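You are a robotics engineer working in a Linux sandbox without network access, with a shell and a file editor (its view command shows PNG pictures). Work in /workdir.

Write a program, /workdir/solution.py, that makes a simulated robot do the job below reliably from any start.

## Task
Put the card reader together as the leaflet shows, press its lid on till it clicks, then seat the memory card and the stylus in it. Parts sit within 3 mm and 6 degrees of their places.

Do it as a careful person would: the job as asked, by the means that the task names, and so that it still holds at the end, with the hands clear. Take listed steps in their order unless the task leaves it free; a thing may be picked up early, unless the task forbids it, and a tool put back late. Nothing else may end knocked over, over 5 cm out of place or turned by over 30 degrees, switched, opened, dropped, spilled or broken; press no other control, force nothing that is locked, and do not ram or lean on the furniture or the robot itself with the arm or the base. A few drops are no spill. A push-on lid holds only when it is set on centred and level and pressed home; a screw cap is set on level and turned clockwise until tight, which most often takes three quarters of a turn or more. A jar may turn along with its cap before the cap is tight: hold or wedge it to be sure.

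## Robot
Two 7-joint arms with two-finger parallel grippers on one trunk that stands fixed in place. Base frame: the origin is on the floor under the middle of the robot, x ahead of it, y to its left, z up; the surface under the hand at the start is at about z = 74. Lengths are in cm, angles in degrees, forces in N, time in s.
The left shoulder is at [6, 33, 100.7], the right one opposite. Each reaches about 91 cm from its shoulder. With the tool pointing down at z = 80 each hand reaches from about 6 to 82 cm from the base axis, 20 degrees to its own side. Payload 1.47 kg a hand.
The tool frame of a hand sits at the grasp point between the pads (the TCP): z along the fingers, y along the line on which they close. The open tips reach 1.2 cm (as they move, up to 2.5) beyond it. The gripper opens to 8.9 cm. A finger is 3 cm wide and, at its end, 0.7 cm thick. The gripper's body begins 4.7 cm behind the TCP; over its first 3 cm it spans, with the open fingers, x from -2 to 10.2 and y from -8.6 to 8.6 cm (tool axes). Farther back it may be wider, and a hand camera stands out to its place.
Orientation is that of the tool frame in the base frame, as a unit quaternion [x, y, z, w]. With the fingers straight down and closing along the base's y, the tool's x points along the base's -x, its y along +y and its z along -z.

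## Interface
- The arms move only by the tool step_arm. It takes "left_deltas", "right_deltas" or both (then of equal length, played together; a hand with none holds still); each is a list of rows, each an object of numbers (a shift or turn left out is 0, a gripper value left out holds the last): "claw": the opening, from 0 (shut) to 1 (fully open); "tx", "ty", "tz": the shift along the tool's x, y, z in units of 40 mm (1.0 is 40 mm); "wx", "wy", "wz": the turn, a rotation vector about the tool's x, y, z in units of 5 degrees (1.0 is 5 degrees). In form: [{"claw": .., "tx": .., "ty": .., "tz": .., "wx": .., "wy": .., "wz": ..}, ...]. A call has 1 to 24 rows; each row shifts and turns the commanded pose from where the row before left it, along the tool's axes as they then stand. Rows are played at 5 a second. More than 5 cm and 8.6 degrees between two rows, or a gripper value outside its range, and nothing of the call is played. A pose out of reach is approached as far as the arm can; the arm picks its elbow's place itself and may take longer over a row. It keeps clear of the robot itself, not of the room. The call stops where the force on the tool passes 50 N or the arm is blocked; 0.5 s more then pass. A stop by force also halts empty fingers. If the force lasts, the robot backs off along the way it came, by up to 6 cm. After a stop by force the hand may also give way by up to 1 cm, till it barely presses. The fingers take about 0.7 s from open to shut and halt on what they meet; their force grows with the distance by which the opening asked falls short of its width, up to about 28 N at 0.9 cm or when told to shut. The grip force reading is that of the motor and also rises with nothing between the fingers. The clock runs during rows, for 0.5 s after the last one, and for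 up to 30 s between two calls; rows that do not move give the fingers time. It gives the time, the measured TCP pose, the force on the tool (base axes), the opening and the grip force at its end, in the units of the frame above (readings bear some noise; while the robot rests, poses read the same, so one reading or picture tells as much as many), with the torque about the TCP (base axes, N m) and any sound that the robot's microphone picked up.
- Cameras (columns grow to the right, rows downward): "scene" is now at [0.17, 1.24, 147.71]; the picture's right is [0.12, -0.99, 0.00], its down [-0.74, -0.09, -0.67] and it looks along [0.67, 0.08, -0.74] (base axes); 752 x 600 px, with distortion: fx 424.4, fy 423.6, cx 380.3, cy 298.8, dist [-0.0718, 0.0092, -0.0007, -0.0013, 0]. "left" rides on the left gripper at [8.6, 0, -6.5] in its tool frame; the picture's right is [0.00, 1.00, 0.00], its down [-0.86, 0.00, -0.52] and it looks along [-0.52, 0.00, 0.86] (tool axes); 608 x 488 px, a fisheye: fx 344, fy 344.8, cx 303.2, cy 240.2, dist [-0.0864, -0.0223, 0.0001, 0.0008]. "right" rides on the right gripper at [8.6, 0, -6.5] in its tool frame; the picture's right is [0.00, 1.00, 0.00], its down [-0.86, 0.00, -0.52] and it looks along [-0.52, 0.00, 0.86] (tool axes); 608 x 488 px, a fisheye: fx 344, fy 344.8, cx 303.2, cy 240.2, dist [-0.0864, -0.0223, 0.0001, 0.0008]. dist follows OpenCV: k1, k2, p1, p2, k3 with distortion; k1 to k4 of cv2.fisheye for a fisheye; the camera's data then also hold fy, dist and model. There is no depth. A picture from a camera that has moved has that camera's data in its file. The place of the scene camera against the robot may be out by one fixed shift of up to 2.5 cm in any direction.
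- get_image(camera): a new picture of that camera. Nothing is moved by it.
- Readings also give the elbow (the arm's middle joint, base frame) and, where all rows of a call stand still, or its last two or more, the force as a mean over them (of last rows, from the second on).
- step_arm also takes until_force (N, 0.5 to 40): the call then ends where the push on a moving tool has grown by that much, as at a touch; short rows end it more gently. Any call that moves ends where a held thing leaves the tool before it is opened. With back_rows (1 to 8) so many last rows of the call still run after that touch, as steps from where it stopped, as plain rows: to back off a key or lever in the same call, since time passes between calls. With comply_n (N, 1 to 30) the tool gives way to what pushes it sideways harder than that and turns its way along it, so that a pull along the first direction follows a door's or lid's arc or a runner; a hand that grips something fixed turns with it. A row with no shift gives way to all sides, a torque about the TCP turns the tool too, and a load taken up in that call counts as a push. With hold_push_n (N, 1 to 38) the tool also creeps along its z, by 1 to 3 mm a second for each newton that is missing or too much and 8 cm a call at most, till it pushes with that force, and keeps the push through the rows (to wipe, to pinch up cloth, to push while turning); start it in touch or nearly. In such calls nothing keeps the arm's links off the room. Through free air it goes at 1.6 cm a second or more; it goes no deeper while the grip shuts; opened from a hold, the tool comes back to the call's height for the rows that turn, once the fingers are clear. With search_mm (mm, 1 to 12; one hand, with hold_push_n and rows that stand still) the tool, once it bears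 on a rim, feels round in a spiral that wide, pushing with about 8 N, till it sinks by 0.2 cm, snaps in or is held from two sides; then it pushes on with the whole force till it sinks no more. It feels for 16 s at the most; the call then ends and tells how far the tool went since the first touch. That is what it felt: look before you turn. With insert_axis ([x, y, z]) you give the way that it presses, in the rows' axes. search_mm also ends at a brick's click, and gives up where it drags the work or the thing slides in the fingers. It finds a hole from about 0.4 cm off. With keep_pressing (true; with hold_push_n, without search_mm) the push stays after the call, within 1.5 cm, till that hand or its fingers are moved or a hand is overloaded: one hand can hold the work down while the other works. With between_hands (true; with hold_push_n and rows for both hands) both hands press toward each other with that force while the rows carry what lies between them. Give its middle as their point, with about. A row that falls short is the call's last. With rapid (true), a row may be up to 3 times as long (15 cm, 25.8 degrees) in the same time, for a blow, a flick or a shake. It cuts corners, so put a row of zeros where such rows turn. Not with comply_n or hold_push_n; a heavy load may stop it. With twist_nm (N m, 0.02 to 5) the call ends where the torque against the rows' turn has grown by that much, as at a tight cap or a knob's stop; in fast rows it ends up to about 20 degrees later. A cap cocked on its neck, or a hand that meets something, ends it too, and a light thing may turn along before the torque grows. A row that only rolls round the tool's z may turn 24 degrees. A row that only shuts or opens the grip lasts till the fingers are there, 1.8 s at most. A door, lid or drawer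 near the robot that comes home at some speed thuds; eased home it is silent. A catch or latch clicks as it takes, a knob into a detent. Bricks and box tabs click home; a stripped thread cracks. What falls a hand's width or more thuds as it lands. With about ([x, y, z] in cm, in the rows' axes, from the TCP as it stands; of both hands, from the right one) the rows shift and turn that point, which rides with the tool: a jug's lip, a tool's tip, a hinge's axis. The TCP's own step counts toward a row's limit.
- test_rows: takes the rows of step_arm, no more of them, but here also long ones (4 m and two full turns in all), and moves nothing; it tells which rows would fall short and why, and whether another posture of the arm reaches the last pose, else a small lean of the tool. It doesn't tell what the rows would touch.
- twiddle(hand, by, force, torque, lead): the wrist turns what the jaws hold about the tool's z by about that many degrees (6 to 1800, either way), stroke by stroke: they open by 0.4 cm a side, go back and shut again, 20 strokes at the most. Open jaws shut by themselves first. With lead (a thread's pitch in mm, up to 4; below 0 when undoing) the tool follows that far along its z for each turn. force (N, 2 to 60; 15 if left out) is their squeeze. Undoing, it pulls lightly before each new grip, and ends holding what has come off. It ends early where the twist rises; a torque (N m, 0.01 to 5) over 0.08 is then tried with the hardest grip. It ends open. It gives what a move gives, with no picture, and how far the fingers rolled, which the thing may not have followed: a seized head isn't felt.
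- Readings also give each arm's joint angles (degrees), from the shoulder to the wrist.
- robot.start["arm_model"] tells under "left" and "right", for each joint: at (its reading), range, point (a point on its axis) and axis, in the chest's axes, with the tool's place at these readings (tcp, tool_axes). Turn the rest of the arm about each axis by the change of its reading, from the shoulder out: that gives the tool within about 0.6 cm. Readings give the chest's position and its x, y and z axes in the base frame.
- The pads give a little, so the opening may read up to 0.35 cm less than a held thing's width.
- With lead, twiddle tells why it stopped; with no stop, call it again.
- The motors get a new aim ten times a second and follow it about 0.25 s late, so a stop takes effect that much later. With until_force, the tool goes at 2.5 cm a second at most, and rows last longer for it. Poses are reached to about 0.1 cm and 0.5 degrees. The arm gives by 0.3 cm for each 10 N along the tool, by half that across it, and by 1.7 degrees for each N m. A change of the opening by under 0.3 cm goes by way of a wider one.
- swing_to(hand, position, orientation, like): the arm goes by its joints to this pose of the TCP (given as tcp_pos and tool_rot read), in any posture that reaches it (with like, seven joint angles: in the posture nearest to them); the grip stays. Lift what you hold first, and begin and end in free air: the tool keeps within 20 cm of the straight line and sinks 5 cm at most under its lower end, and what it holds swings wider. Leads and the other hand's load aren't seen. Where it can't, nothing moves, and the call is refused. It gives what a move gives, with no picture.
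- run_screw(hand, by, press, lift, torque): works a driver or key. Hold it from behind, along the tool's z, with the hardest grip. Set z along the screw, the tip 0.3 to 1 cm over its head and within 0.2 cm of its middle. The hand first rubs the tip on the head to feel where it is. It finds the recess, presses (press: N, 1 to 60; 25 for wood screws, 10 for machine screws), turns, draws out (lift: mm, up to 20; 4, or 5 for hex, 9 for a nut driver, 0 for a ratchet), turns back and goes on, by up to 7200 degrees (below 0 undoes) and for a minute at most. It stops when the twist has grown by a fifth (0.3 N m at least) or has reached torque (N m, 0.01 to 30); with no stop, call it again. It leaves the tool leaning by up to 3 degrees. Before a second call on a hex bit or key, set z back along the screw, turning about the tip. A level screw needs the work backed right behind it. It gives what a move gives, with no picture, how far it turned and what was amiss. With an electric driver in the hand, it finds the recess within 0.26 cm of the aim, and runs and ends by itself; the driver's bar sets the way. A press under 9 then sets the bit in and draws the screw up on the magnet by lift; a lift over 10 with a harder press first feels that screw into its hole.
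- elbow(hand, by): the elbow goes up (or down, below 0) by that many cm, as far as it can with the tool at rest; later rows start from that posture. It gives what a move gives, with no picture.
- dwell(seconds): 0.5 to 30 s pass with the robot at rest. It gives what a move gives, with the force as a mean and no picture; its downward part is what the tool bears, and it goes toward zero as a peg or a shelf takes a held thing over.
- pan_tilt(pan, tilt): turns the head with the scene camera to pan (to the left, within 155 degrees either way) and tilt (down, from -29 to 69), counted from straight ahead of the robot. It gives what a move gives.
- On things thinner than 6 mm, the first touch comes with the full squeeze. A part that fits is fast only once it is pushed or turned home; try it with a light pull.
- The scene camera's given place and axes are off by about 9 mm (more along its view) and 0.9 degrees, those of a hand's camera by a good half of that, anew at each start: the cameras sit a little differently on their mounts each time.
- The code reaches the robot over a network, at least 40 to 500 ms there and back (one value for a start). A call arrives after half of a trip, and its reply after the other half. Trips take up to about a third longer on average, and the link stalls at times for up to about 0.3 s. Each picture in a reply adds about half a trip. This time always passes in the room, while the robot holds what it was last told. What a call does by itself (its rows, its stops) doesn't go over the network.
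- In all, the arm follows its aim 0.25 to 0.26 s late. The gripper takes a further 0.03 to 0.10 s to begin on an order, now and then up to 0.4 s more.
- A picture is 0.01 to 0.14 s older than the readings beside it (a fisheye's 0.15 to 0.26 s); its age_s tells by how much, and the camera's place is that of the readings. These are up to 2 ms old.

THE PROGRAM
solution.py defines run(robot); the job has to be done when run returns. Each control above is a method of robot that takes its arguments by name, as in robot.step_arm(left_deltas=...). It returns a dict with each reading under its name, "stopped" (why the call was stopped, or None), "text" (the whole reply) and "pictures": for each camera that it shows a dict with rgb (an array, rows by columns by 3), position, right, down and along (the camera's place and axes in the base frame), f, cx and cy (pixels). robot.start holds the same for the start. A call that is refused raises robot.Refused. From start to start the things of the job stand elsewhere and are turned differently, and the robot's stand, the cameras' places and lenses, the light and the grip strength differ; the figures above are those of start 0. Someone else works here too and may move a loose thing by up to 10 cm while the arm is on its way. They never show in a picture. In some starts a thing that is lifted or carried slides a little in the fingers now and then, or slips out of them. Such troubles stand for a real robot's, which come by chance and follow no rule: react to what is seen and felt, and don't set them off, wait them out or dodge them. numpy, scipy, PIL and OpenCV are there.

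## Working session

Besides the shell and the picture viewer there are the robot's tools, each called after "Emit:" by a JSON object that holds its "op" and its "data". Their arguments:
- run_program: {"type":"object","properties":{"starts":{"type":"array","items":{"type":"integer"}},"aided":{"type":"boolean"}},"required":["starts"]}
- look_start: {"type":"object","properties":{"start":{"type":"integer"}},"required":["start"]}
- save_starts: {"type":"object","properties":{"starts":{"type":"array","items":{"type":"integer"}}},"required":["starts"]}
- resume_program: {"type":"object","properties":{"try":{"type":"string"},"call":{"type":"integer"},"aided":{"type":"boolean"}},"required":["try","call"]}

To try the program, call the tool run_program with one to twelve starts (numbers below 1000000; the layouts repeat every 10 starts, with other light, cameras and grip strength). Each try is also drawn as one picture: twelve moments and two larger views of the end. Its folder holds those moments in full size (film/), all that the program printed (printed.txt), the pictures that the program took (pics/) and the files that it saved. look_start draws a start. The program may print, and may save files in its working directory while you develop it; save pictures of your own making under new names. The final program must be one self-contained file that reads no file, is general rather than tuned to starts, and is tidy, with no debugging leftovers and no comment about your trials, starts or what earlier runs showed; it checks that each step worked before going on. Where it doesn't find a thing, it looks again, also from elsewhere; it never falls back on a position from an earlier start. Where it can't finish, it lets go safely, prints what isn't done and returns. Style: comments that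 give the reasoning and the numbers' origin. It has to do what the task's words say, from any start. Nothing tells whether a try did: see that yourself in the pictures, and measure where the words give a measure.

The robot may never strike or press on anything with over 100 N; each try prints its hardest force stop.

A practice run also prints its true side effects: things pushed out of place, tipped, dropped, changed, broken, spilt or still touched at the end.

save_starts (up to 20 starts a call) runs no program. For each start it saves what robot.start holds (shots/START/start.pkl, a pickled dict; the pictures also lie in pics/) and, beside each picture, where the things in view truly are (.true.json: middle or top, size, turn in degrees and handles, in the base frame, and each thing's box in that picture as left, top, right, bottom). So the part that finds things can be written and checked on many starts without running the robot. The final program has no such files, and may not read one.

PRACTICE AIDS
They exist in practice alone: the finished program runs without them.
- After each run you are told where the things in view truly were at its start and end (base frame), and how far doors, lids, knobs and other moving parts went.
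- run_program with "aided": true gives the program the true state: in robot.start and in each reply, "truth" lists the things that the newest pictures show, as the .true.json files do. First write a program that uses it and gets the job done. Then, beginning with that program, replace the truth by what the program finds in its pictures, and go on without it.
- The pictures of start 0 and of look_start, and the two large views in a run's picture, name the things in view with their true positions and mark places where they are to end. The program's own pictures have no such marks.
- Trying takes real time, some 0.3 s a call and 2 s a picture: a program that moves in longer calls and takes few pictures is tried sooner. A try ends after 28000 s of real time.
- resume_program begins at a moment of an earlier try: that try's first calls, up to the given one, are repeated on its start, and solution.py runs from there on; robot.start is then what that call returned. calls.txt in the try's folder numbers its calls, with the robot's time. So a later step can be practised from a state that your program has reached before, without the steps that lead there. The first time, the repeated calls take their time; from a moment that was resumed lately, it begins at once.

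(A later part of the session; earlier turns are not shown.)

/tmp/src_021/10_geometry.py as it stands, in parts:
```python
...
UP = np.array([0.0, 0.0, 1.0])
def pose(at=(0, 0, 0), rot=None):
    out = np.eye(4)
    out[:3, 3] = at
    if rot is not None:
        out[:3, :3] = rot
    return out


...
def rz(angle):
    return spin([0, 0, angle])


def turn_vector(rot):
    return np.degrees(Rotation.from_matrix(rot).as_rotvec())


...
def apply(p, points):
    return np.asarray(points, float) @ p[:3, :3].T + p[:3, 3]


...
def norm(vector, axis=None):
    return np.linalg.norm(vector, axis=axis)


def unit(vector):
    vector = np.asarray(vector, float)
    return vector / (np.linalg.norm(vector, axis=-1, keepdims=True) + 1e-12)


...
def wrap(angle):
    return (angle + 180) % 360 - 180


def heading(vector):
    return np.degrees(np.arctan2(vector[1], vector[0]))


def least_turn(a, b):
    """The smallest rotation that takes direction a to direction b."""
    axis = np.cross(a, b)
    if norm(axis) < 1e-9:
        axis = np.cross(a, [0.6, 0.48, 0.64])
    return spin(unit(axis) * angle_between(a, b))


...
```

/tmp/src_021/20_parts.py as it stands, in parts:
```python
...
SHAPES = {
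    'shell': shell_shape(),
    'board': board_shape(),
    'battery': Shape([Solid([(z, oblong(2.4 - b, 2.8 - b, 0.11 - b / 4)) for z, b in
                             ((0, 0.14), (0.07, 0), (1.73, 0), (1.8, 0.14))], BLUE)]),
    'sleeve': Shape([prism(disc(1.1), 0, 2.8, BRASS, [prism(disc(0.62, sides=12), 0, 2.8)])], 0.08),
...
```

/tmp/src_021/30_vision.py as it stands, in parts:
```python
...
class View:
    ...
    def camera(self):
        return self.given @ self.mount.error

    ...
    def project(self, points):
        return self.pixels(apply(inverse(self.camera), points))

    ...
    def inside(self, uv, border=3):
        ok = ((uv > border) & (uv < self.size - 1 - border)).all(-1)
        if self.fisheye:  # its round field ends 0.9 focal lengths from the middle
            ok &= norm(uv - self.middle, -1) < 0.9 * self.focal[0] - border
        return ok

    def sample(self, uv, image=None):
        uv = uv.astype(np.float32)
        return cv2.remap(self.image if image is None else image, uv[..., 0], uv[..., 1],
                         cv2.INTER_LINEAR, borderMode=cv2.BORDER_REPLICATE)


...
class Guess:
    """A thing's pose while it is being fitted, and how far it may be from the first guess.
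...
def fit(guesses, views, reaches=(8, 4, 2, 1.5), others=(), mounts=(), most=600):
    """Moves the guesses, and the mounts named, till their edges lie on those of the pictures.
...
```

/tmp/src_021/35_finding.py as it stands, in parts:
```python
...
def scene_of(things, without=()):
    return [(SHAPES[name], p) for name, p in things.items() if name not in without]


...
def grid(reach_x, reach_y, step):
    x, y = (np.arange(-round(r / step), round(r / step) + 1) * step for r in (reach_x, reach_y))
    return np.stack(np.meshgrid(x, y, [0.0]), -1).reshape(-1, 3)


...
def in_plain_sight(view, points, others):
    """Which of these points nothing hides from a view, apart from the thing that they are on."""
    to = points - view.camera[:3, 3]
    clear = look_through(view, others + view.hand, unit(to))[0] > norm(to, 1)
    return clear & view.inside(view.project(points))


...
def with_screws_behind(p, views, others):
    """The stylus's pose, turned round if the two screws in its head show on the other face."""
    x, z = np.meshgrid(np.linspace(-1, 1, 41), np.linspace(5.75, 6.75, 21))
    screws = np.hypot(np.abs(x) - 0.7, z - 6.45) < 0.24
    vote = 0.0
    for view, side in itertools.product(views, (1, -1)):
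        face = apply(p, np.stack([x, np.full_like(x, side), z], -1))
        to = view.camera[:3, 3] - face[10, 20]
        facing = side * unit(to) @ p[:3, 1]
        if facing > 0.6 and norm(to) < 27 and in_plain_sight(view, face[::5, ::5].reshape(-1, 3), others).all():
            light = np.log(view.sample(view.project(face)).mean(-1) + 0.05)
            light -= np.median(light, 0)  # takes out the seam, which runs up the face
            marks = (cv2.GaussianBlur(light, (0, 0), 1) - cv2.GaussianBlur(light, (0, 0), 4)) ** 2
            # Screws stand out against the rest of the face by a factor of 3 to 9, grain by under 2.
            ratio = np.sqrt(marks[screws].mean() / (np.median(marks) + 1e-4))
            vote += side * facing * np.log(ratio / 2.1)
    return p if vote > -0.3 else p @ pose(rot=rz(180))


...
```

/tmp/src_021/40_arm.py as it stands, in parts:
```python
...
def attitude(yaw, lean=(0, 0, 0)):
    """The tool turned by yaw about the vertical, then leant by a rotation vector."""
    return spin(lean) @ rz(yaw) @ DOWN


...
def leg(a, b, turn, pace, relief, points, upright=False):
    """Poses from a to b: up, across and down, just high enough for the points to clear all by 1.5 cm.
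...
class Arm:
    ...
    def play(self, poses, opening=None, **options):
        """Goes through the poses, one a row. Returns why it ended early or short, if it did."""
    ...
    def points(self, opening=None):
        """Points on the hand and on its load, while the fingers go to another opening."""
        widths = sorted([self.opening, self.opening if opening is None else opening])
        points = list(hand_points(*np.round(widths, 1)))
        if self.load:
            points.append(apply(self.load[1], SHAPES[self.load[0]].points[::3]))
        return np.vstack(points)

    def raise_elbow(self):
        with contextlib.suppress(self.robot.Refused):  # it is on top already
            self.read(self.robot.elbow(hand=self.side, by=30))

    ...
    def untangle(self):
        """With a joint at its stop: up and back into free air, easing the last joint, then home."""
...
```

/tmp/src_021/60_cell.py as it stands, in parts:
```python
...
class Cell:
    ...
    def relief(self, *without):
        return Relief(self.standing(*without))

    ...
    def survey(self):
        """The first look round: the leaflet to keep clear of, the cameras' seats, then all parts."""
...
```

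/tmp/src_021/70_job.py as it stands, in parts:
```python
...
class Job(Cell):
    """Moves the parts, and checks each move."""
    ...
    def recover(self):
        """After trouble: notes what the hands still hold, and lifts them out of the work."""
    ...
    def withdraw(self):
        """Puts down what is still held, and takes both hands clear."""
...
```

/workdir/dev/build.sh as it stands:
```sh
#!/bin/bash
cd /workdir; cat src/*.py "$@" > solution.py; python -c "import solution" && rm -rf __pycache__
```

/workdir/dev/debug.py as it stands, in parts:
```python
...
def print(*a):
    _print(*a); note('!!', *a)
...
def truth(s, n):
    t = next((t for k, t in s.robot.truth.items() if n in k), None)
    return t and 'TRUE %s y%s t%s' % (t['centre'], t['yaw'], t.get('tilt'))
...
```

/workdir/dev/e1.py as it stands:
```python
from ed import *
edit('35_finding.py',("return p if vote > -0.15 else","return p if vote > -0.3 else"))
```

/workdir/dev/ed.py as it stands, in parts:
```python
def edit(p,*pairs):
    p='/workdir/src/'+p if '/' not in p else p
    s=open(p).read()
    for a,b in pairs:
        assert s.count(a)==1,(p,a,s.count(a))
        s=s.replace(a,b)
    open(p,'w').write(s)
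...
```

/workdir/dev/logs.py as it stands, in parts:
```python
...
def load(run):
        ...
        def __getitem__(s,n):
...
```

View /tmp/a.png

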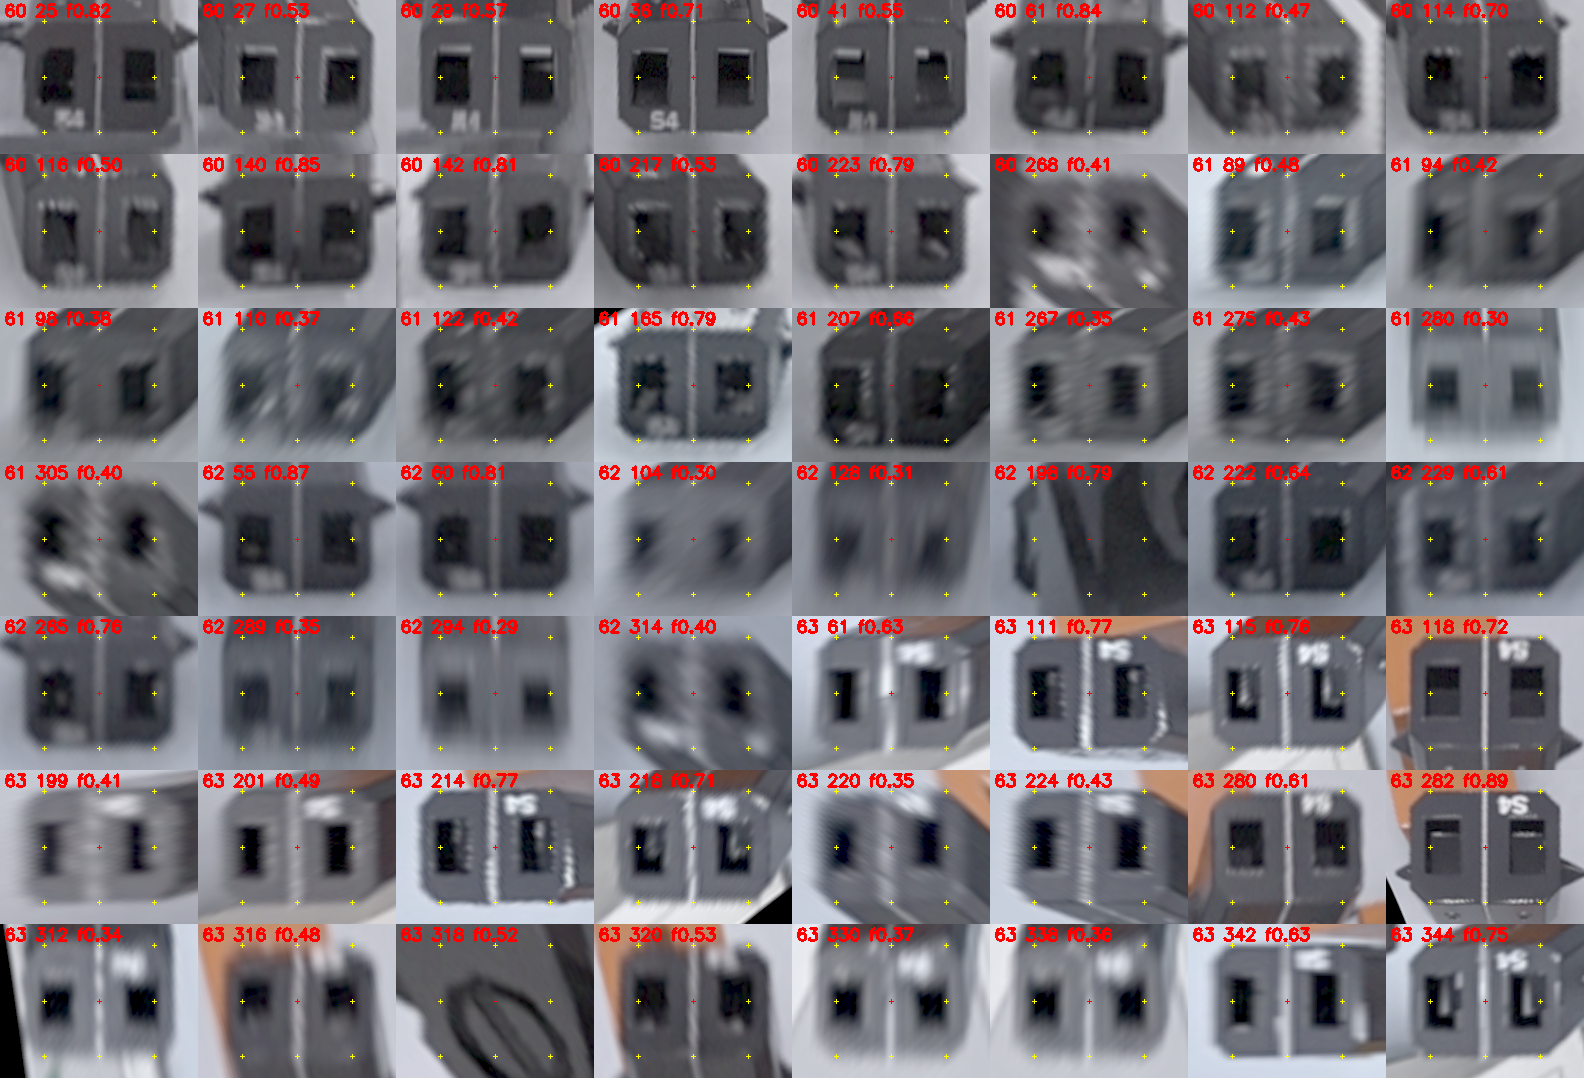

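```bash
cd /workdir/dev && cat ed.py && python - <<'EOF'
from ed import *
edit('35_finding.py',
("""    \"\"\"The stylus's pose, turned round if the two screws in its head show on the other face.\"\"\"
    x, z = np.meshgrid(np.linspace(-1, 1, 41), np.linspace(5.75, 6.75, 21))
    screws = np.hypot(np.abs(x) - 0.7, z - 6.45) < 0.24
    vote = 0.0
    for view, side in itertools.product(views, (1, -1)):
""","""    \"\"\"The stylus's pose, turned round unless its head has the screws behind and the print in front.\"\"\"
    x, z = np.meshgrid(np.linspace(-1, 1, 41), np.linspace(5.75, 6.75, 21))
    screws = np.hypot(np.abs(x) - 0.7, z - 6.45) < 0.24
    vote = 0.0
    for view in views:
        corners = [apply(p, grid(0.36, 0.2, 0.04) + [0.52 * side, 0.72 * side, 6.9]) for side in (-1, 1)]
        facing = unit(view.camera[:3, 3] - corners[0].mean(0)) @ p[:3, 2]
        if facing > 0.33 and all(in_plain_sight(view, corner[::8], others).all() for corner in corners):
            # On the head's top, the corner with the white print varies 2 to 10 times as much as a bare one.
            spread = [np.ptp(np.percentile(view.sample(view.project(corner)[None]).mean(-1), (15, 85)))
                      for corner in corners]
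            vote += facing * np.log((spread[0] + 0.03) / (spread[1] + 0.03))
    for view, side in itertools.product(views, (1, -1)):
"""))
EOF
cd /workdir && cat > dev/t51.py <<'EOF'
from logs import *
import collections
res=collections.Counter()
for run in sys.argv[1:]:
    V,C=load(run);keys=sorted(V)
    for k in keys:
        e=dict.__getitem__(V,k)
        things,ld=e[2],e[3]
        if 'stylus' not in things: continue
        p=e[1]['tool']@ld[1] if ld and ld[0]=='stylus' else things['stylus']
        eye=e[1]['given'][:3,3]-apply(p,[0,0,6.9])
        if norm(eye)>36: continue
        v=V[k]
        if not v.inside(v.project(apply(p,[0,0,6.9])),10): continue
        oth=scene_of(v.things,['stylus'])
        g=Guess(SHAPES['stylus'],p,[.3,.3,.3,4,4,6]);fit([g],[v],(6,4,2,1.5),oth)
        t=v.truth.get('stylus',{})
        if g.agreement<.4 or t.get('yaw') is None: continue
        p=g.pose
        if abs(wrap(heading(p[:3,0])-t['yaw']))>90: p=p@pose(rot=rz(180))
        q=p@pose(rot=rz(180))
        keep=np.allclose(with_screws_behind(p,[v],oth),p); fix=np.allclose(with_screws_behind(q,[v],oth),p)
        res[run[-2:],keep,fix]+=1
        if not keep: print(run,k,'WRONG d%.0f'%norm(eye),'f%.2f'%(unit(eye)@p[:3,2]))
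print(sorted(res.items()))
EOF
OMP_NUM_THREADS=1 python dev/t51.py 021_start6{0,1,2,3,4} > /tmp/o1 & OMP_NUM_THREADS=1 python dev/t51.py 021_start6{5,6,7,8,9} 020_start38 016_start13 > /tmp/o2; wait; cat /tmp/o1 /tmp/o2
```

```text
def edit(p,*pairs):
    p='/workdir/src/'+p if '/' not in p else p
    s=open(p).read()
    for a,b in pairs:
        assert s.count(a)==1,(p,a,s.count(a))
        s=s.replace(a,b)
    open(p,'w').write(s)
def between(p,a,b,new):
    p='/workdir/src/'+p if '/' not in p else p
    s=open(p).read();assert s.count(a)==1,(a,s.count(a));i=s.index(a);j=s.index(b,i+1) if b else len(s)
    open(p,'w').write(s[:i]+new+s[j:])
[(('60', True, False), 17), (('60', True, True), 24), (('61', True, False), 16), (('61', True, True), 16), (('62', True, False), 20), (('62', True, True), 18), (('63', True, False), 11), (('63', True, True), 19), (('64', True, False), 24), (('64', True, True), 14)]
021_start67 247 WRONG d17 f0.10
[(('13', True, False), 10), (('13', True, True), 22), (('38', True, False), 30), (('38', True, True), 36), (('65', True, False), 12), (('65', True, True), 23), (('66', True, False), 16), (('66', True, True), 23), (('67', False, False), 1), (('67', True, False), 3), (('67', True, True), 10), (('68', True, False), 18), (('68', True, True), 15), (('69', True, False), 20), (('69', True, True), 14)]
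```

```bash
cd /workdir && cat dev/x5.py dev/inject.py dev/cfg.py dev/stats.py
```

```text
def experiment(robot):
    job = Job(robot); job.survey()
    def tryit(f, *a):
        try: return f(*a)
        except (Trouble, robot.Refused) as e: print('trouble', e); job.recover()
    def dragged(n):
        was = centre_of(n, job.things[n]); tryit(job.drag, n); want = centre_of(n, job.things[n]); tryit(job.search, n)
        print('DRAG', n, 'from', was, 'wanted', want, 'is', centre_of(n, job.things[n]), pstr(job.things[n]))
    if job.things['stylus'][2, 2] < .5: dragged('stylus')
    for n, rot in (('card', rx(-90)), ('pipe', ry(90)), ('button', ry(90))):
        if abs(job.things[n][2, 2]) > .5:
            m = job.plan(n, False)
            spot = job.free_spot(WORK_SPOT, 9)
            ends = [grasp_costs(n, resting(n, rz(y) @ rot, spot), job.arms, job.relief(n)) for y in range(0, 360, 30)]
            here = grasp_costs(n, job.things[n], job.arms, job.relief(n))
            m = min((Move(n, job.arms, here, e) for e in ends), key=lambda m: m.cost)
            if not np.isfinite(m.cost): print('no way', n); continue
            tryit(job.put_aside, n, m)
            if n in job.lost: tryit(job.search, n)
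        dragged(n); dragged(n)
    job.withdraw()
    arm = job.arms[0]; rel = job.relief()
    A = pose([48, 0, 83], attitude(-174, turn_vector(least_turn(-UP, unit([.7, .08, -.71])))))
    B = pose([46, 1, 83], attitude(-85, turn_vector(least_turn(-UP, unit([0.0, -.71, -.71])))))
    def J(t): print(t, np.round(arm.joints), arm.tcp[:3, 3], arm.tcp[:3, 2])
    for forced in (True, False):
        tryit(arm.travel, A, rel); J('A'); arm.raise_elbow(); J('A up')
        if forced: print(arm.play(leg(arm.aim, B, 89, 3, rel, arm.points())))
        else: tryit(arm.travel, B, rel)
        J('B'); tryit(job.park, arm); J('home')

# ---- development only: lets go of a carried part, to practise the recovery
import os
_getattr = Tap.__getattr__
def _inject(s, k):
    f = _getattr(s, k)
    if 'todo' not in s.__dict__:
        s.rng = np.random.default_rng(int(abs(s.start['left_tcp_pos'][0] * 1e4 + s.start['right_tcp_pos'][1] * 100)) + SEED)
        s.todo = {n: c for n, c in DROPS.items() if s.rng.random() < CHANCE}; s.due = None; s.now = 0.0; s.had = None
    def call(**kw):
        arm = next((a for a in JOB[0].arms if a.load), None) if JOB and hasattr(JOB[0], 'arms') else None
        if arm is None: s.due = s.had = None
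        elif s.had is None:
            s.had = arm.load[0]
            if s.todo.get(s.had): s.due = s.now + s.rng.uniform(*WINDOW)
        key = arm and arm.side + '_deltas'
        if s.due is not None and k == 'step_arm' and s.due < s.now + 0.2 * len(next(v for a, v in kw.items() if a.endswith('deltas'))) + 0.5:
            wide = min((arm.width + 0.6) / FULL_OPENING, 1)
            rows = kw.get(key, [])
            cut = int(np.clip((s.due - s.now) / 0.2, 0, len(rows)))
            rows = rows[:cut] + [dict(r, claw=wide) for r in (rows[cut:] + [{}] * 3)[:3]]
            opt = {a: b for a, b in kw.items() if a == 'until_force'}
            for i in range(0, len(rows), 24): r = f(**{key: rows[i:i + 24]}, **opt)
            f(**{key: [dict(claw=wide)] * 3})
            r = dict(f(**{key: [dict(claw=0.0)] * 5}))
            note('!! INJECTED', s.had, 'at', np.array(r[arm.side + '_tcp_pos']), 'from reader', np.array(r[arm.side + '_tcp_pos']) - JOB[0].things['shell'][:3, 3], 'w', r[arm.side + '_grip_width'])
            s.todo[s.had] -= 1; s.due = None
            if key not in kw: r = dict(f(**{next(a for a in kw if a.endswith('deltas')): [{}]}))
            r['stopped'] = 'injected: the held thing left the tool'
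        else: r = f(**kw)
        s.now = r.get('time_s', s.now)
        return r
    return call
Tap.__getattr__ = _inject
SEED, CHANCE, WINDOW = 5, 0.5, (9, 24)
DROPS = {n: 1 for n in ('board', 'battery', 'sleeve', 'button', 'pipe', 'lid', 'card', 'stylus')}
import sys,glob,re
for pat in sys.argv[1:]:
  for d in sorted(glob.glob(f'/workdir/runs/{pat}*')):
    try: L=open(d+'/notes.txt').read().split('\n')
    except OSError: continue
    out=[];cur=None;s=''
    for l in L:
        m=re.search(r'fit sight (\w+)',l)
        if m:
            if cur!=m[1]:
                if cur: out.append(cur+':'+s+'?')
                cur=m[1];s=''
            s+='S'
        elif cur and "stop {'until_force': 3" in l: s+='t'
        elif cur and "stop {'until_force': 8" in l: s+='p'
        elif cur and 'search_mm' in l: s+='@'
        elif cur and 'inserted at' in l:
            if s not in('St','S'): out.append(cur+':'+s)
            cur=None
        elif '!!' in l and 'put together' not in l:
            if cur: out.append(cur+':'+s+'?');cur=None
            t=l.split('!!')[1].strip();out.append('['+(t.split(':')[0]+' DROP' if 'left the' in t else t[:60])+']')
        elif re.search(r'inspect \w+ False',l): out.append('<'+l.split('] ')[1][8:60]+'>')
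    print(d.split('/')[-1],' '.join(out))
```

```bash
cd /workdir && cat > dev/x6.py <<'EOF'
def experiment(robot):
    job = Job(robot); job.survey()
    def tryit(f, *a):
        try: return f(*a)
        except (Trouble, robot.Refused) as e: print('trouble', e); job.recover()
    job.withdraw()
    rel = job.relief()
    for arm in job.arms:
        s = arm.sign
        def J(t): print(arm.side, t, np.round(arm.joints), arm.tcp[:3, 3], arm.tcp[:3, 2])
        A = pose([48, 0, 85], attitude(-174 * s, turn_vector(least_turn(-UP, unit([.7, .08 * s, -.71])))))
        B = pose([46, s, 85], attitude(-85 * s, turn_vector(least_turn(-UP, unit([0.0, -.71 * s, -.71])))))
        tryit(arm.travel, A, rel); J('A'); arm.raise_elbow(); J('A up')
        print(arm.play(leg(arm.aim, B, 89 * s, 3, rel, arm.points()))); J('forced B')
        arm.untangle(); J('untangled')
        tryit(arm.travel, B, rel); J('B')
        # last joint at its stop, far out
        C = pose([62, 12 * s, 86], attitude(90 * s)); tryit(arm.travel, C, rel); J('C')
        print(arm.play([C @ pose(rot=rz(a * s)) for a in range(8, 340, 8)])); J('wound')
        arm.untangle(); J('untangled')
        tryit(arm.travel, C, rel); J('C')
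        print(arm.play([C @ pose(rot=rz(-a * s)) for a in range(8, 340, 8)])); J('wound')
        arm.untangle(); J('untangled')
        tryit(job.park, arm); J('home')
EOF
dev/build.sh dev/debug.py dev/x6.py
```

```text
(no output)
```

Emit:
{"op": "run_program", "data": {"starts": [0], "aided": true}}

```text
start 0: the program ran to its end; ended at 219 s after 71 calls; force stops 0; side effects: none; picture: runs/022_start0/film.png
truly, at the start (base frame, cm): reader shell middle [67.7, -1.1, 74.6], turned -98.0 degrees; circuit board middle [58.3, -1.9, 74.8], turned -156.0 degrees; battery pack middle [53.8, 14.2, 74.9], turned -7.0 degrees; brass sleeve middle [49.3, -4.8, 75.4], turned -64.0 degrees; red button middle [52.3, -0.2, 75.1], turned 164.0 degrees; light pipe middle [68.4, -18.6, 75.2], turned -106.0 degrees; memory card middle [72.0, -13.5, 76.0], turned -90.0 degrees; reader stylus tool middle [68.7, -2.4, 75.6], turned -13.0 degrees; reader lid middle [72.2, 12.4, 75.2], turned -98.0 degrees
truly, at the end (base frame, cm): reader shell middle [67.7, -1.1, 74.6], turned -98.0 degrees; circuit board middle [58.3, -1.9, 74.8], turned -156.0 degrees; battery pack middle [53.8, 14.2, 74.9], turned -7.0 degrees; brass sleeve middle [49.3, -4.8, 75.4], turned -64.0 degrees; red button middle [52.3, -0.2, 75.1], turned 164.0 degrees; light pipe middle [68.4, -18.6, 75.2], turned -106.0 degrees; memory card middle [72.0, -13.5, 76.0], turned -90.0 degrees; reader stylus tool middle [68.7, -2.4, 75.6], turned -13.0 degrees; reader lid middle [72.2, 12.4, 75.2], turned -98.0 degrees
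left A [ 12.  17.  36. 128. -87.  44. 123.] [48.33 -0.   84.97] [ 0.7   0.08 -0.71]
left A up [ 12.  17.  36. 128. -87.  44. 123.] [48.33 -0.   84.97] [ 0.7   0.08 -0.71]
None
left forced B [-49.  52.  74. 136. -22.  14. 128.] [46.34  1.07 84.85] [ 0.   -0.71 -0.71]
left untangled [-42.  -3.  13. 119.   1.  64. -87.] [45.9  54.88 97.28] [-0. -0. -1.]
left B [-15.  16.  45. 132.  66.  30.  65.] [45.82  1.07 84.75] [-0.   -0.7  -0.71]
left C [ -9.  36.  37.  92. -25.  60. -54.] [61.83 12.02 85.87] [-0.    0.01 -1.  ]
fell short
left wound [ -30.   88.  103.   88.  -89.  103. -176.] [61.85 12.03 85.83] [-0.  0. -1.]
left untangled [-38.  -3.   9. 119.   0.  64. -87.] [45.86 54.92 97.34] [ 0.  0. -1.]
left C [ -0.  34.  26.  93. -17.  58. -59.] [61.86 11.73 85.92] [-0.  0. -1.]
fell short
left wound [  72.   87. -101.   89.   87.  101.  175.] [61.6  12.08 85.77] [-0. -0. -1.]
left untangled [-22.  -3.  -7. 119.  -0.  64. -86.] [45.95 54.9  97.32] [-0.  0. -1.]
left home [-22.  -3.  -7. 119.  -0.  64. -86.] [45.95 54.9  97.32] [-0.  0. -1.]
right A [ -4.  22.  55. 129. -91.  50. 123.] [47.78  0.11 85.15] [ 0.7  -0.08 -0.71]
right A up [  4.  18.  45. 129. -89.  46. 123.] [47.8   0.07 85.1 ] [ 0.7  -0.08 -0.71]
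None
right forced B [-50.  54.  75. 137. -28.  14. 132.] [45.78 -0.83 85.21] [ 0.    0.71 -0.7 ]
right untangled [-44.  -3.  15. 119.   1.  64. -88.] [ 45.86 -54.97  97.36] [ 0.  0. -1.]
right B [-16.  18.  46. 132.  65.  30.  65.] [46.03 -0.86 84.6 ] [-0.    0.7  -0.71]
right C [ -9.  37.  38.  92. -25.  60. -54.] [ 61.98 -11.98  85.84] [-0. -0. -1.]
fell short
right wound [ -30.   87.  101.   87.  -87.  102. -175.] [ 62.13 -12.22  85.69] [-0.01 -0.   -1.  ]
right untangled [-43.  -3.  14. 119.   1.  64. -88.] [ 45.84 -54.96  97.36] [ 0.  0. -1.]
right C [ -4.  34.  31.  93. -20.  58. -57.] [ 61.77 -11.81  85.69] [ 0. -0. -1.]
fell short
right wound [  70.   93. -107.   89.   94.  107.  175.] [ 61.91 -12.22  85.87] [ 0.    0.01 -1.  ]
right untangled [-30.  -3.   2. 119.   0.  64. -87.] [ 45.92 -54.97  97.34] [ 0.  0. -1.]
right home [-30.  -3.   2. 119.   0.  64. -87.] [ 45.92 -54.97  97.34] [ 0.  0. -1.]
calls 71 real 239 cpu 48
```

```bash
cd /workdir && dev/build.sh dev/debug.py && cp -r src /tmp/src_023
```

```text
(no output)
```

Emit:
{"op": "run_program", "data": {"starts": [100,101,102,103,104,105,106,107,108,109,113,117]}}

```text
start 100: the program ran to its end; ended at 692 s after 274 calls; force stops 0; side effects: none; picture: runs/023_start100/film.png
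truly, at the start (base frame, cm): reader shell middle [67.7, -1.1, 74.6], turned -98.0 degrees; circuit board middle [58.3, -1.9, 74.8], turned -156.0 degrees; battery pack middle [53.8, 14.2, 74.9], turned -7.0 degrees; brass sleeve middle [49.3, -4.8, 75.4], turned -64.0 degrees; red button middle [52.3, -0.2, 75.1], turned 164.0 degrees; light pipe middle [68.4, -18.6, 75.2], turned -106.0 degrees; memory card middle [72.0, -13.5, 76.0], turned -90.0 degrees; reader stylus tool middle [68.7, -2.4, 75.6], turned -13.0 degrees; reader lid middle [72.2, 12.4, 75.2], turned -98.0 degrees
truly, at the end (base frame, cm): reader shell middle [40.2, 3.6, 74.6], turned 3.0 degrees; brass sleeve middle [43.0, 5.2, 75.7], turned 115.0 degrees; red button middle [37.6, 2.7, 76.4], turned 40.0 degrees; light pipe middle [39.7, 2.7, 76.1], turned -32.0 degrees; memory card middle [38.6, 4.8, 76.6], turned 3.0 degrees; reader stylus tool middle [43.0, 5.2, 77.7], turned 2.0 degrees; reader lid middle [40.2, 3.6, 75.8], turned 3.0 degrees
The card reader is put together.
calls 274 real 1076 cpu 152

start 101: the program ran to its end; ended at 1090 s after 430 calls; force stops 0; side effects: none; picture: runs/023_start101/film.png
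truly, at the start (base frame, cm): reader shell middle [64.0, 7.5, 74.6], turned -64.0 degrees; circuit board middle [54.6, 16.2, 74.8], turned 1.0 degrees; battery pack middle [43.7, 9.7, 74.9], turned -60.0 degrees; brass sleeve middle [53.3, -8.4, 75.4], turned 59.0 degrees; red button middle [58.0, -3.3, 75.1], turned 32.0 degrees; light pipe middle [58.1, -11.6, 75.2], turned 44.0 degrees; memory card middle [72.0, -3.5, 76.0], turned -90.0 degrees; reader stylus tool middle [65.6, 4.8, 76.2], turned -54.0 degrees; reader lid middle [73.9, 42.8, 75.2], turned -3.0 degrees
truly, at the end (base frame, cm): reader shell middle [41.5, -4.5, 74.6], turned 0.0 degrees; brass sleeve middle [44.4, -3.0, 75.7], turned 0.0 degrees; red button middle [38.8, -5.3, 76.4], turned 175.0 degrees; light pipe middle [40.9, -5.4, 76.1], turned -29.0 degrees; memory card middle [40.0, -3.3, 76.6], turned 0.0 degrees; reader stylus tool middle [44.3, -3.0, 77.7], turned -1.0 degrees; reader lid middle [41.5, -4.5, 75.8], turned 0.0 degrees
battery: the right arm did not arrive: stopped in row 11 (right hand): the held thing left the tool; the commanded pose is now the measured one
lid: the left arm did not arrive: stopped in row 23 (left hand): the held thing left the tool; the commanded pose is now the measured one
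stylus: the left arm did not arrive: stopped in row 14 (left hand): the held thing left the tool; the commanded pose is now the measured one
stylus: the stylus does not go in
The card reader is put together.
calls 430 real 1383 cpu 228

start 102: the program ran to its end; ended at 899 s after 356 calls; force stops 0; side effects: none; picture: runs/023_start102/film.png
truly, at the start (base frame, cm): reader shell middle [69.6, 9.3, 74.6], turned -122.0 degrees; circuit board middle [78.3, 29.5, 74.8], turned 130.0 degrees; battery pack middle [60.6, 19.9, 74.9], turned 30.0 degrees; brass sleeve middle [78.5, 1.0, 75.4], turned -132.0 degrees; red button middle [59.5, -17.1, 75.1], turned -2.0 degrees; light pipe middle [63.8, -18.0, 75.2], turned -172.0 degrees; memory card middle [77.0, -8.5, 76.0], turned -90.0 degrees; reader stylus tool middle [70.4, 7.5, 75.7], turned -140.0 degrees; reader lid middle [60.9, -2.8, 75.2], turned 170.0 degrees
truly, at the end (base frame, cm): reader shell middle [44.6, 1.1, 74.6], turned 3.0 degrees; brass sleeve middle [47.4, 2.8, 75.7], turned 171.0 degrees; red button middle [41.9, 0.2, 76.4], turned 34.0 degrees; light pipe middle [44.0, 0.2, 76.1], turned 31.0 degrees; memory card middle [43.0, 2.3, 76.6], turned 4.0 degrees; reader stylus tool middle [47.5, 2.8, 77.7], turned 3.0 degrees; reader lid middle [44.6, 1.1, 75.8], turned 3.0 degrees
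shell: the left arm did not arrive: stopped in row 10 (left hand): the held thing left the tool; the commanded pose is now the measured one
shell: the left arm did not arrive: stopped in row 24 (left hand): the held thing left the tool; the commanded pose is now the measured one
battery: the left arm did not arrive: stopped in row 6 (left hand): the held thing left the tool; the commanded pose is now the measured one
The card reader is put together.
calls 356 real 1398 cpu 273

start 103: the program ran to its end; ended at 704 s after 258 calls; force stops 0; side effects: none; picture: runs/023_start103/film.png
truly, at the start (base frame, cm): reader shell middle [48.8, -14.1, 74.6], turned 12.0 degrees; circuit board middle [59.1, 26.1, 75.4], turned 32.0 degrees; battery pack middle [60.0, 14.1, 74.9], turned -91.0 degrees; brass sleeve middle [59.3, 18.9, 75.4], turned 140.0 degrees; red button middle [42.9, 5.6, 75.1], turned 164.0 degrees; light pipe middle [56.5, -1.5, 75.2], turned 48.0 degrees; memory card middle [67.0, 1.5, 76.0], turned -90.0 degrees; reader stylus tool middle [67.1, -5.4, 77.4], turned -13.0 degrees; reader lid middle [58.6, 6.5, 75.2], turned 174.0 degrees
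truly, at the end (base frame, cm): reader shell middle [45.1, -7.2, 74.6], turned 0.0 degrees; red button middle [42.4, -7.9, 76.4], turned 68.0 degrees; memory card middle [43.5, -6.0, 76.6], turned 0.0 degrees; reader stylus tool middle [48.1, -5.7, 77.7], turned 0.0 degrees; reader lid middle [45.1, -7.2, 75.8], turned 0.0 degrees
The card reader is put together.
calls 258 real 1043 cpu 142

start 104: the program ran to its end; ended at 874 s after 338 calls; force stops 0; side effects: none; picture: runs/023_start104/film.png
truly, at the start (base frame, cm): reader shell middle [66.1, 1.3, 74.6], turned -96.0 degrees; circuit board middle [70.9, 2.1, 75.5], turned -60.0 degrees; battery pack middle [64.7, 22.2, 74.9], turned 90.0 degrees; brass sleeve middle [74.4, 9.9, 75.4], turned -158.0 degrees; red button middle [67.9, -28.2, 75.1], turned 169.0 degrees; light pipe middle [76.7, 3.7, 75.2], turned 111.0 degrees; memory card middle [72.0, -13.5, 76.0], turned -90.0 degrees; reader stylus tool middle [62.8, 1.8, 75.4], turned -137.0 degrees; reader lid middle [52.9, 10.8, 75.2], turned -141.0 degrees; leaflet middle [90.4, -12.2, 87.3], turned -93.0 degrees
truly, at the end (base frame, cm): reader shell middle [50.3, -7.2, 74.6], turned 0.0 degrees; brass sleeve middle [53.2, -5.7, 75.7], turned 164.0 degrees; red button middle [47.7, -8.1, 76.4], turned 103.0 degrees; light pipe middle [49.8, -8.2, 76.1], turned 153.0 degrees; memory card middle [48.7, -6.0, 76.6], turned 0.0 degrees; reader stylus tool middle [53.2, -5.8, 77.7], turned 0.0 degrees; reader lid middle [50.3, -7.2, 75.8], turned 0.0 degrees
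shell: the left arm did not arrive: stopped in row 1 (left hand): the held thing left the tool; the commanded pose is now the measured one
lid: the left arm did not arrive: stopped in row 10 (left hand): the held thing left the tool; the commanded pose is now the measured one
The card reader is put together.
calls 338 real 1212 cpu 179

start 105: the program ran to its end; ended at 833 s after 301 calls; force stops 0; side effects: none; picture: runs/023_start105/film.png
truly, at the start (base frame, cm): reader shell middle [64.7, -14.4, 74.6], turned -86.0 degrees; circuit board middle [73.7, -11.8, 74.8], turned -93.0 degrees; battery pack middle [55.5, 20.1, 74.9], turned -46.0 degrees; red button middle [49.3, -16.6, 75.1], turned 54.0 degrees; light pipe middle [71.3, -4.5, 75.2], turned -160.0 degrees; memory card middle [72.0, -23.5, 76.0], turned -90.0 degrees; reader stylus tool middle [63.7, -18.6, 75.5], turned 146.0 degrees; reader lid middle [69.5, 4.7, 75.2], turned 106.0 degrees
truly, at the end (base frame, cm): reader shell middle [45.9, 0.2, 74.6], turned 0.0 degrees; brass sleeve middle [48.8, 1.7, 75.7], turned -142.0 degrees; red button middle [43.3, -0.6, 76.4], turned 160.0 degrees; light pipe middle [45.3, -0.7, 76.1], turned -11.0 degrees; memory card middle [44.4, 1.4, 76.6], turned 1.0 degrees; reader stylus tool middle [48.8, 1.8, 77.7], turned 1.0 degrees; reader lid middle [45.9, 0.2, 75.8], turned 0.0 degrees
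shell: the stylus lies differently from what was thought
shell: the stylus lies differently from what was thought
battery: the battery lies differently from what was thought
The card reader is put together.
calls 301 real 1415 cpu 320

start 106: the program ran to its end; ended at 798 s after 305 calls; force stops 0; side effects: none; picture: runs/023_start106/film.png
truly, at the start (base frame, cm): reader shell middle [62.9, -3.3, 74.6], turned 49.0 degrees; circuit board middle [52.0, 18.8, 74.8], turned -179.0 degrees; battery pack middle [50.4, 10.8, 74.9], turned 57.0 degrees; brass sleeve middle [55.1, -24.6, 75.4], turned 76.0 degrees; red button middle [40.6, -25.0, 75.1], turned 152.0 degrees; light pipe middle [64.1, -15.5, 75.2], turned -133.0 degrees; memory card middle [67.0, -18.5, 76.0], turned -90.0 degrees; reader stylus tool middle [57.9, -17.4, 75.0], turned -81.0 degrees; reader lid middle [65.1, 31.4, 75.2], turned 161.0 degrees
truly, at the end (base frame, cm): reader shell middle [45.9, -2.3, 74.6], turned -1.0 degrees; brass sleeve middle [48.9, -0.8, 75.7], turned 133.0 degrees; red button middle [43.2, -3.0, 76.4], turned -60.0 degrees; light pipe middle [45.3, -3.2, 76.1], turned 148.0 degrees; memory card middle [44.4, -1.0, 76.6], turned -1.0 degrees; reader stylus tool middle [48.9, -0.8, 77.7], turned -1.0 degrees; reader lid middle [45.9, -2.3, 75.8], turned -1.0 degrees
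board: the board left the fingers
The card reader is put together.
calls 305 real 1155 cpu 165

start 107: the program ran to its end; ended at 979 s after 368 calls; force stops 0; side effects: none; picture: runs/023_start107/film.png
truly, at the start (base frame, cm): reader shell middle [44.7, -11.9, 74.6], turned 78.0 degrees; circuit board middle [70.4, 5.5, 74.8], turned -146.0 degrees; battery pack middle [58.3, 6.6, 74.9], turned 120.0 degrees; brass sleeve middle [67.4, -4.6, 75.4], turned 93.0 degrees; red button middle [72.7, 11.3, 75.1], turned 18.0 degrees; light pipe middle [58.7, -6.4, 75.2], turned 32.0 degrees; memory card middle [72.0, -13.5, 76.0], turned -90.0 degrees; reader stylus tool middle [85.6, -24.5, 75.0], turned 28.0 degrees; reader lid middle [50.9, 16.5, 75.2], turned -72.0 degrees
truly, at the end (base frame, cm): reader shell middle [46.3, 0.1, 74.6], turned -1.0 degrees; brass sleeve middle [49.3, 1.5, 75.7], turned 67.0 degrees; red button middle [43.6, -0.6, 76.4], turned -132.0 degrees; light pipe middle [45.7, -0.8, 76.1], turned -151.0 degrees; memory card middle [44.7, 1.4, 76.6], turned -1.0 degrees; reader stylus tool middle [49.3, 1.6, 77.7], turned -1.0 degrees; reader lid middle [46.3, 0.1, 75.8], turned -1.0 degrees
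battery: the left arm did not arrive: stopped in row 11 (left hand): the held thing left the tool; the commanded pose is now the measured one
card: the right arm did not arrive: stopped in row 18 (right hand): the held thing left the tool; the commanded pose is now the measured one
The card reader is put together.
calls 368 real 1284 cpu 197

start 108: the program ran to its end; ended at 801 s after 331 calls; force stops 0; side effects: none; picture: runs/023_start108/film.png
truly, at the start (base frame, cm): reader shell middle [49.7, -14.2, 74.6], turned -75.0 degrees; circuit board middle [63.6, 11.0, 74.8], turned -134.0 degrees; battery pack middle [74.7, 23.2, 74.9], turned 40.0 degrees; brass sleeve middle [64.3, 1.3, 75.4], turned -179.0 degrees; red button middle [57.7, 5.5, 75.1], turned 123.0 degrees; light pipe middle [73.8, -12.6, 74.5], turned -170.0 degrees; memory card middle [72.2, -8.5, 76.0], turned -90.0 degrees; reader stylus tool middle [66.9, -14.4, 75.0], turned -166.0 degrees; reader lid middle [50.9, 13.6, 75.2], turned 60.0 degrees
truly, at the end (base frame, cm): reader shell middle [43.9, -2.2, 74.6], turned 0.0 degrees; brass sleeve middle [46.8, -0.7, 75.7], turned -56.0 degrees; red button middle [41.2, -3.0, 76.4], turned 105.0 degrees; light pipe middle [43.3, -3.1, 76.1], turned -31.0 degrees; memory card middle [42.3, -1.1, 76.6], turned 0.0 degrees; reader stylus tool middle [46.8, -0.7, 77.7], turned 1.0 degrees; reader lid middle [43.9, -2.2, 75.8], turned 0.0 degrees
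button: the button lies differently from what was thought
The card reader is put together.
calls 331 real 1190 cpu 185

start 109: the program ran to its end; ended at 658 s after 283 calls; force stops 0; side effects: none; picture: runs/023_start109/film.png
truly, at the start (base frame, cm): reader shell middle [61.6, 1.5, 74.6], turned -84.0 degrees; circuit board middle [49.5, 5.6, 74.8], turned 16.0 degrees; battery pack middle [46.9, 22.1, 74.9], turned 150.0 degrees; brass sleeve middle [64.2, -13.4, 75.4], turned 127.0 degrees; red button middle [63.0, -19.9, 75.1], turned -43.0 degrees; light pipe middle [67.4, 4.2, 75.2], turned -33.0 degrees; memory card middle [67.0, -8.5, 76.0], turned -90.0 degrees; reader stylus tool middle [59.8, 2.3, 76.3], turned -130.0 degrees; reader lid middle [63.1, 13.3, 75.2], turned -14.0 degrees
truly, at the end (base frame, cm): reader shell middle [41.0, -7.4, 74.6], turned 1.0 degrees; brass sleeve middle [43.9, -5.8, 75.7], turned 116.0 degrees; red button middle [38.3, -8.3, 76.4], turned -145.0 degrees; light pipe middle [40.4, -8.3, 76.1], turned 178.0 degrees; memory card middle [39.3, -6.2, 76.6], turned 1.0 degrees; reader stylus tool middle [43.9, -5.8, 77.7], turned 1.0 degrees; reader lid middle [41.0, -7.4, 75.8], turned 1.0 degrees
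The card reader is put together.
calls 283 real 1070 cpu 154

start 113: the program ran to its end; ended at 619 s after 253 calls; force stops 0; side effects: none; picture: runs/023_start113/film.png
truly, at the start (base frame, cm): reader shell middle [48.8, -14.1, 74.6], turned 12.0 degrees; circuit board middle [59.1, 26.1, 75.4], turned 32.0 degrees; battery pack middle [60.0, 14.1, 74.9], turned -91.0 degrees; brass sleeve middle [59.3, 18.9, 75.4], turned 140.0 degrees; red button middle [42.9, 5.6, 75.1], turned 164.0 degrees; light pipe middle [56.5, -1.5, 75.2], turned 48.0 degrees; memory card middle [67.0, 1.5, 76.0], turned -90.0 degrees; reader stylus tool middle [67.1, -5.4, 77.4], turned -13.0 degrees; reader lid middle [58.6, 6.5, 75.2], turned 174.0 degrees; leaflet middle [79.2, 18.9, 87.3], turned -89.0 degrees
truly, at the end (base frame, cm): reader shell middle [45.0, -7.2, 74.6], turned 0.0 degrees; red button middle [42.3, -8.0, 76.4], turned -6.0 degrees; memory card middle [43.4, -6.0, 76.6], turned -1.0 degrees; reader stylus tool middle [47.9, -5.8, 77.7], turned 0.0 degrees; reader lid middle [45.0, -7.2, 75.8], turned 0.0 degrees
The card reader is put together.
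calls 253 real 1005 cpu 141

start 117: the program ran to its end; ended at 753 s after 286 calls; force stops 0; side effects: none; picture: runs/023_start117/film.png
truly, at the start (base frame, cm): reader shell middle [44.7, -11.9, 74.6], turned 78.0 degrees; circuit board middle [70.4, 5.5, 74.8], turned -146.0 degrees; battery pack middle [58.3, 6.6, 74.9], turned 120.0 degrees; brass sleeve middle [67.4, -4.6, 75.4], turned 93.0 degrees; red button middle [72.7, 11.3, 75.1], turned 18.0 degrees; light pipe middle [58.7, -6.4, 75.2], turned 32.0 degrees; memory card middle [72.0, -13.5, 76.0], turned -90.0 degrees; reader stylus tool middle [85.6, -24.5, 75.0], turned 28.0 degrees; reader lid middle [50.9, 16.5, 75.2], turned -72.0 degrees
truly, at the end (base frame, cm): reader shell middle [46.4, -0.1, 74.6], turned 1.0 degrees; brass sleeve middle [49.2, 1.5, 75.7], turned 148.0 degrees; red button middle [43.7, -0.9, 76.4], turned -36.0 degrees; light pipe middle [45.8, -0.9, 76.1], turned 166.0 degrees; memory card middle [44.7, 1.1, 76.6], turned 1.0 degrees; reader stylus tool middle [49.2, 1.5, 77.7], turned 1.0 degrees; reader lid middle [46.4, -0.1, 75.8], turned 1.0 degrees
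The card reader is put together.
calls 286 real 1076 cpu 150
```

```bash
cd /workdir && python dev/stats.py 023 && for s in 100 101 102 103 104 105 106 107 108 109 113 117; do echo "== $s"; grep -E 'inspect (board|battery|sleeve|button|pipe|lid|card|stylus) |pressed lid' runs/023_start$s/notes.txt | grep -v fit | sed -e 's/ lost.*//' | tr '\n' ';' | sed -e 's/inspect //g'; echo; done; ls runs/023_start103 runs/023_start103/film
```

```text
023_start100 
023_start101 board:Stt [battery DROP] pipe:Stt [lid DROP] [stylus DROP] stylus:SttttttttSttttttttt? [stylus: the stylus does not go in]
023_start102 [shell DROP] [shell DROP] battery:S? [battery DROP] sleeve:Stttt button:Sttp lid:Stt
023_start103 sleeve:Stttt
023_start104 [shell DROP] button:Stp [lid DROP]
023_start105 [shell: the stylus lies differently from what was thought] [shell: the stylus lies differently from what was thought] [battery: the battery lies differently from what was thought] sleeve:Stt lid:Stt card:Stp
023_start106 board:St? [board DROP] lid:SttttttttStt
023_start107 board:Stt [battery DROP] button:Stp lid:SttttttttSt [card DROP] card:Stp
023_start108 battery:Stt [button: the button lies differently from what was thought] button:Sttp lid:Stt
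023_start109 battery:Sttt sleeve:Stttp card:Stt
023_start113 sleeve:Stt button:Stp
023_start117 board:Sttt button:Stp
== 100
[87] board True [ 0.04 -0.03  0.6   0.17];[112] battery True [0.01 0.01 0.88 1.19];[137] sleeve True [ 0.05 -0.    0.95  0.  ];[160] button True [0.03 0.06 1.63 0.01];[183] pipe True [ 0.06 -0.04  1.13  0.  ];[217] pressed lid 1;[219] lid True [ 0.   -0.06  0.21  0.  ];[245] card True [ 0.05 -0.02  1.5   0.04];[271] stylus True [0.06 0.02 0.33 1.3 ];
== 101
[89] board True [0.04 0.05 0.22 0.28];[138] battery True [0.03 0.01 0.57 0.26];[161] sleeve True [ 0.01 -0.08  0.09  0.  ];[185] button True [0.03 0.05 1.08 0.  ];[210] pipe True [ 0.02 -0.05  3.6   0.02];[265] pressed lid 1;[267] lid True [ 0.01 -0.02  0.28  0.  ];[292] card True [0.06 0.03 0.08 0.62];[426] stylus True [0.08 0.01 0.54 0.29];
== 102
[129] board True [0.02 0.   0.36 0.05];[187] battery True [ 0.06 -0.03  0.36  0.19];[214] sleeve True [0.07 0.02 0.83 0.  ];[241] button True [0.05 0.03 1.23 0.  ];[267] pipe True [0.02 0.   0.9  0.  ];[302] pressed lid 1;[304] lid True [ 0.   -0.05  0.12  0.  ];[328] card True [0.06 0.   0.83 1.7 ];[352] stylus True [0.08 0.02 0.29 0.39];
== 103
[63] board True [0.04 0.06 1.15 0.22];[87] battery True [0.03 0.02 1.15 0.37];[115] sleeve True [ 0.05 -0.04  0.89  0.  ];[140] button True [0.02 0.04 1.57 0.  ];[164] pipe True [ 0.01 -0.02  1.69  0.  ];[198] pressed lid 1;[200] lid True [ 0.01 -0.05  0.52  0.  ];[227] card True [ 0.08 -0.    1.5   0.47];[254] stylus True [ 0.12 -0.02  0.22  0.72];
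== 104
[127] board True [ 0.05 -0.02  0.52  0.05];[152] battery True [0.02 0.01 1.54 0.53];[175] sleeve True [ 0.05 -0.1   1.1   0.01];[202] button True [0.01 0.06 1.41 0.01];[226] pipe True [ 0.02 -0.    2.05  0.01];[282] pressed lid 1;[284] lid True [ 0.   -0.04  0.14  0.  ];[310] card True [0.09 0.01 0.91 0.53];[335] stylus True [0.09 0.01 0.32 0.3 ];
== 105
[104] board True [0.04 0.02 0.75 0.  ];[137] battery True [ 0.01 -0.01  0.27  0.06];[162] sleeve True [ 0.03 -0.04  0.76  0.  ];[186] button True [ 0.09 -0.07  0.92  0.  ];[209] pipe True [0.08 0.   1.1  0.  ];[241] pressed lid 1;[243] lid True [0.   0.01 0.06 0.  ];[270] card True [ 0.1  -0.    1.87  0.49];[298] stylus True [0.04 0.02 0.79 0.06];
== 106
[99] board True [0.03 0.03 0.45 0.08];[122] battery True [ 0.05 -0.02  1.25  0.86];[146] sleeve True [ 0.04 -0.03  1.29  0.  ];[171] button True [0.03 0.01 1.32 0.01];[196] pipe True [ 0.03 -0.    1.6   0.  ];[243] pressed lid 1;[245] lid True [ 0.   -0.06  0.15  0.  ];[273] card True [ 0.06 -0.02  0.33  0.84];[302] stylus True [0.12 0.02 0.09 0.  ];
== 107
[68] board True [0.02 0.   0.26 0.12];[117] battery True [0.04 0.02 1.84 0.78];[141] sleeve True [ 0.03 -0.02  0.96  0.  ];[169] button True [0.08 0.01 1.61 0.  ];[197] pipe True [0.04 0.01 1.08 0.  ];[243] pressed lid 1;[245] lid True [ 0.   -0.09  0.02  0.  ];[319] card True [0.03 0.03 2.32 0.42];[365] stylus True [ 0.09 -0.    0.07  0.03];
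== 108
[83] board True [ 0.04 -0.    0.31  0.02];[110] battery True [0.03 0.   1.53 0.11];[136] sleeve True [ 0.02 -0.05  0.59  0.  ];[172] button True [ 0.04 -0.01  1.12  0.  ];[238] pipe True [ 0.04 -0.04  1.12  0.01];[272] pressed lid 1;[274] lid True [0.   0.   0.09 0.  ];[300] card True [ 0.07 -0.01  0.64  0.51];[327] stylus True [0.04 0.01 0.42 0.09];
== 109
[82] board True [0.02 0.03 0.51 0.08];[110] battery True [0.03 0.03 0.59 0.26];[136] sleeve True [ 0.08 -0.02  1.6   0.01];[159] button True [0.03 0.06 1.14 0.  ];[184] pipe True [ 0.03 -0.02  0.34  0.  ];[217] pressed lid 1;[219] lid True [ 0.   -0.04  0.13  0.  ];[247] card True [ 0.05 -0.04  1.18  0.19];[279] stylus True [0.11 0.02 0.58 0.49];
== 113
[64] board True [0.02 0.03 0.57 0.27];[88] battery True [0.   0.02 0.47 0.08];[112] sleeve True [ 0.09 -0.08  1.31  0.01];[138] button True [0.02 0.09 1.11 0.  ];[161] pipe True [0.04 0.02 1.04 0.  ];[195] pressed lid 1;[197] lid True [ 0.   -0.06  0.21  0.  ];[224] card True [ 0.04 -0.01  1.2   0.38];[249] stylus True [ 0.07 -0.    0.53  0.35];
== 117
[70] board True [0.03 0.02 0.52 0.23];[94] battery True [0.02 0.01 1.35 0.47];[119] sleeve True [ 0.01 -0.05  1.6   0.  ];[145] button True [0.07 0.   2.02 0.01];[171] pipe True [0.01 0.04 0.48 0.  ];[202] pressed lid 1;[204] lid True [ 0.01 -0.01  0.34  0.  ];[228] card True [ 0.06 -0.03  1.52  0.6 ];[282] stylus True [0.05 0.01 0.16 0.6 ];
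runs/023_start103:
calls.txt
film
film.png
log.pkl
notes.txt
pics
printed.txt
solution.py

runs/023_start103/film:
00_0s.png
01_23s.png
02_53s.png
03_105s.png
04_138s.png
05_186s.png
06_232s.png
07_293s.png
08_369s.png
09_461s.png
10_569s.png
11_704s.png
```

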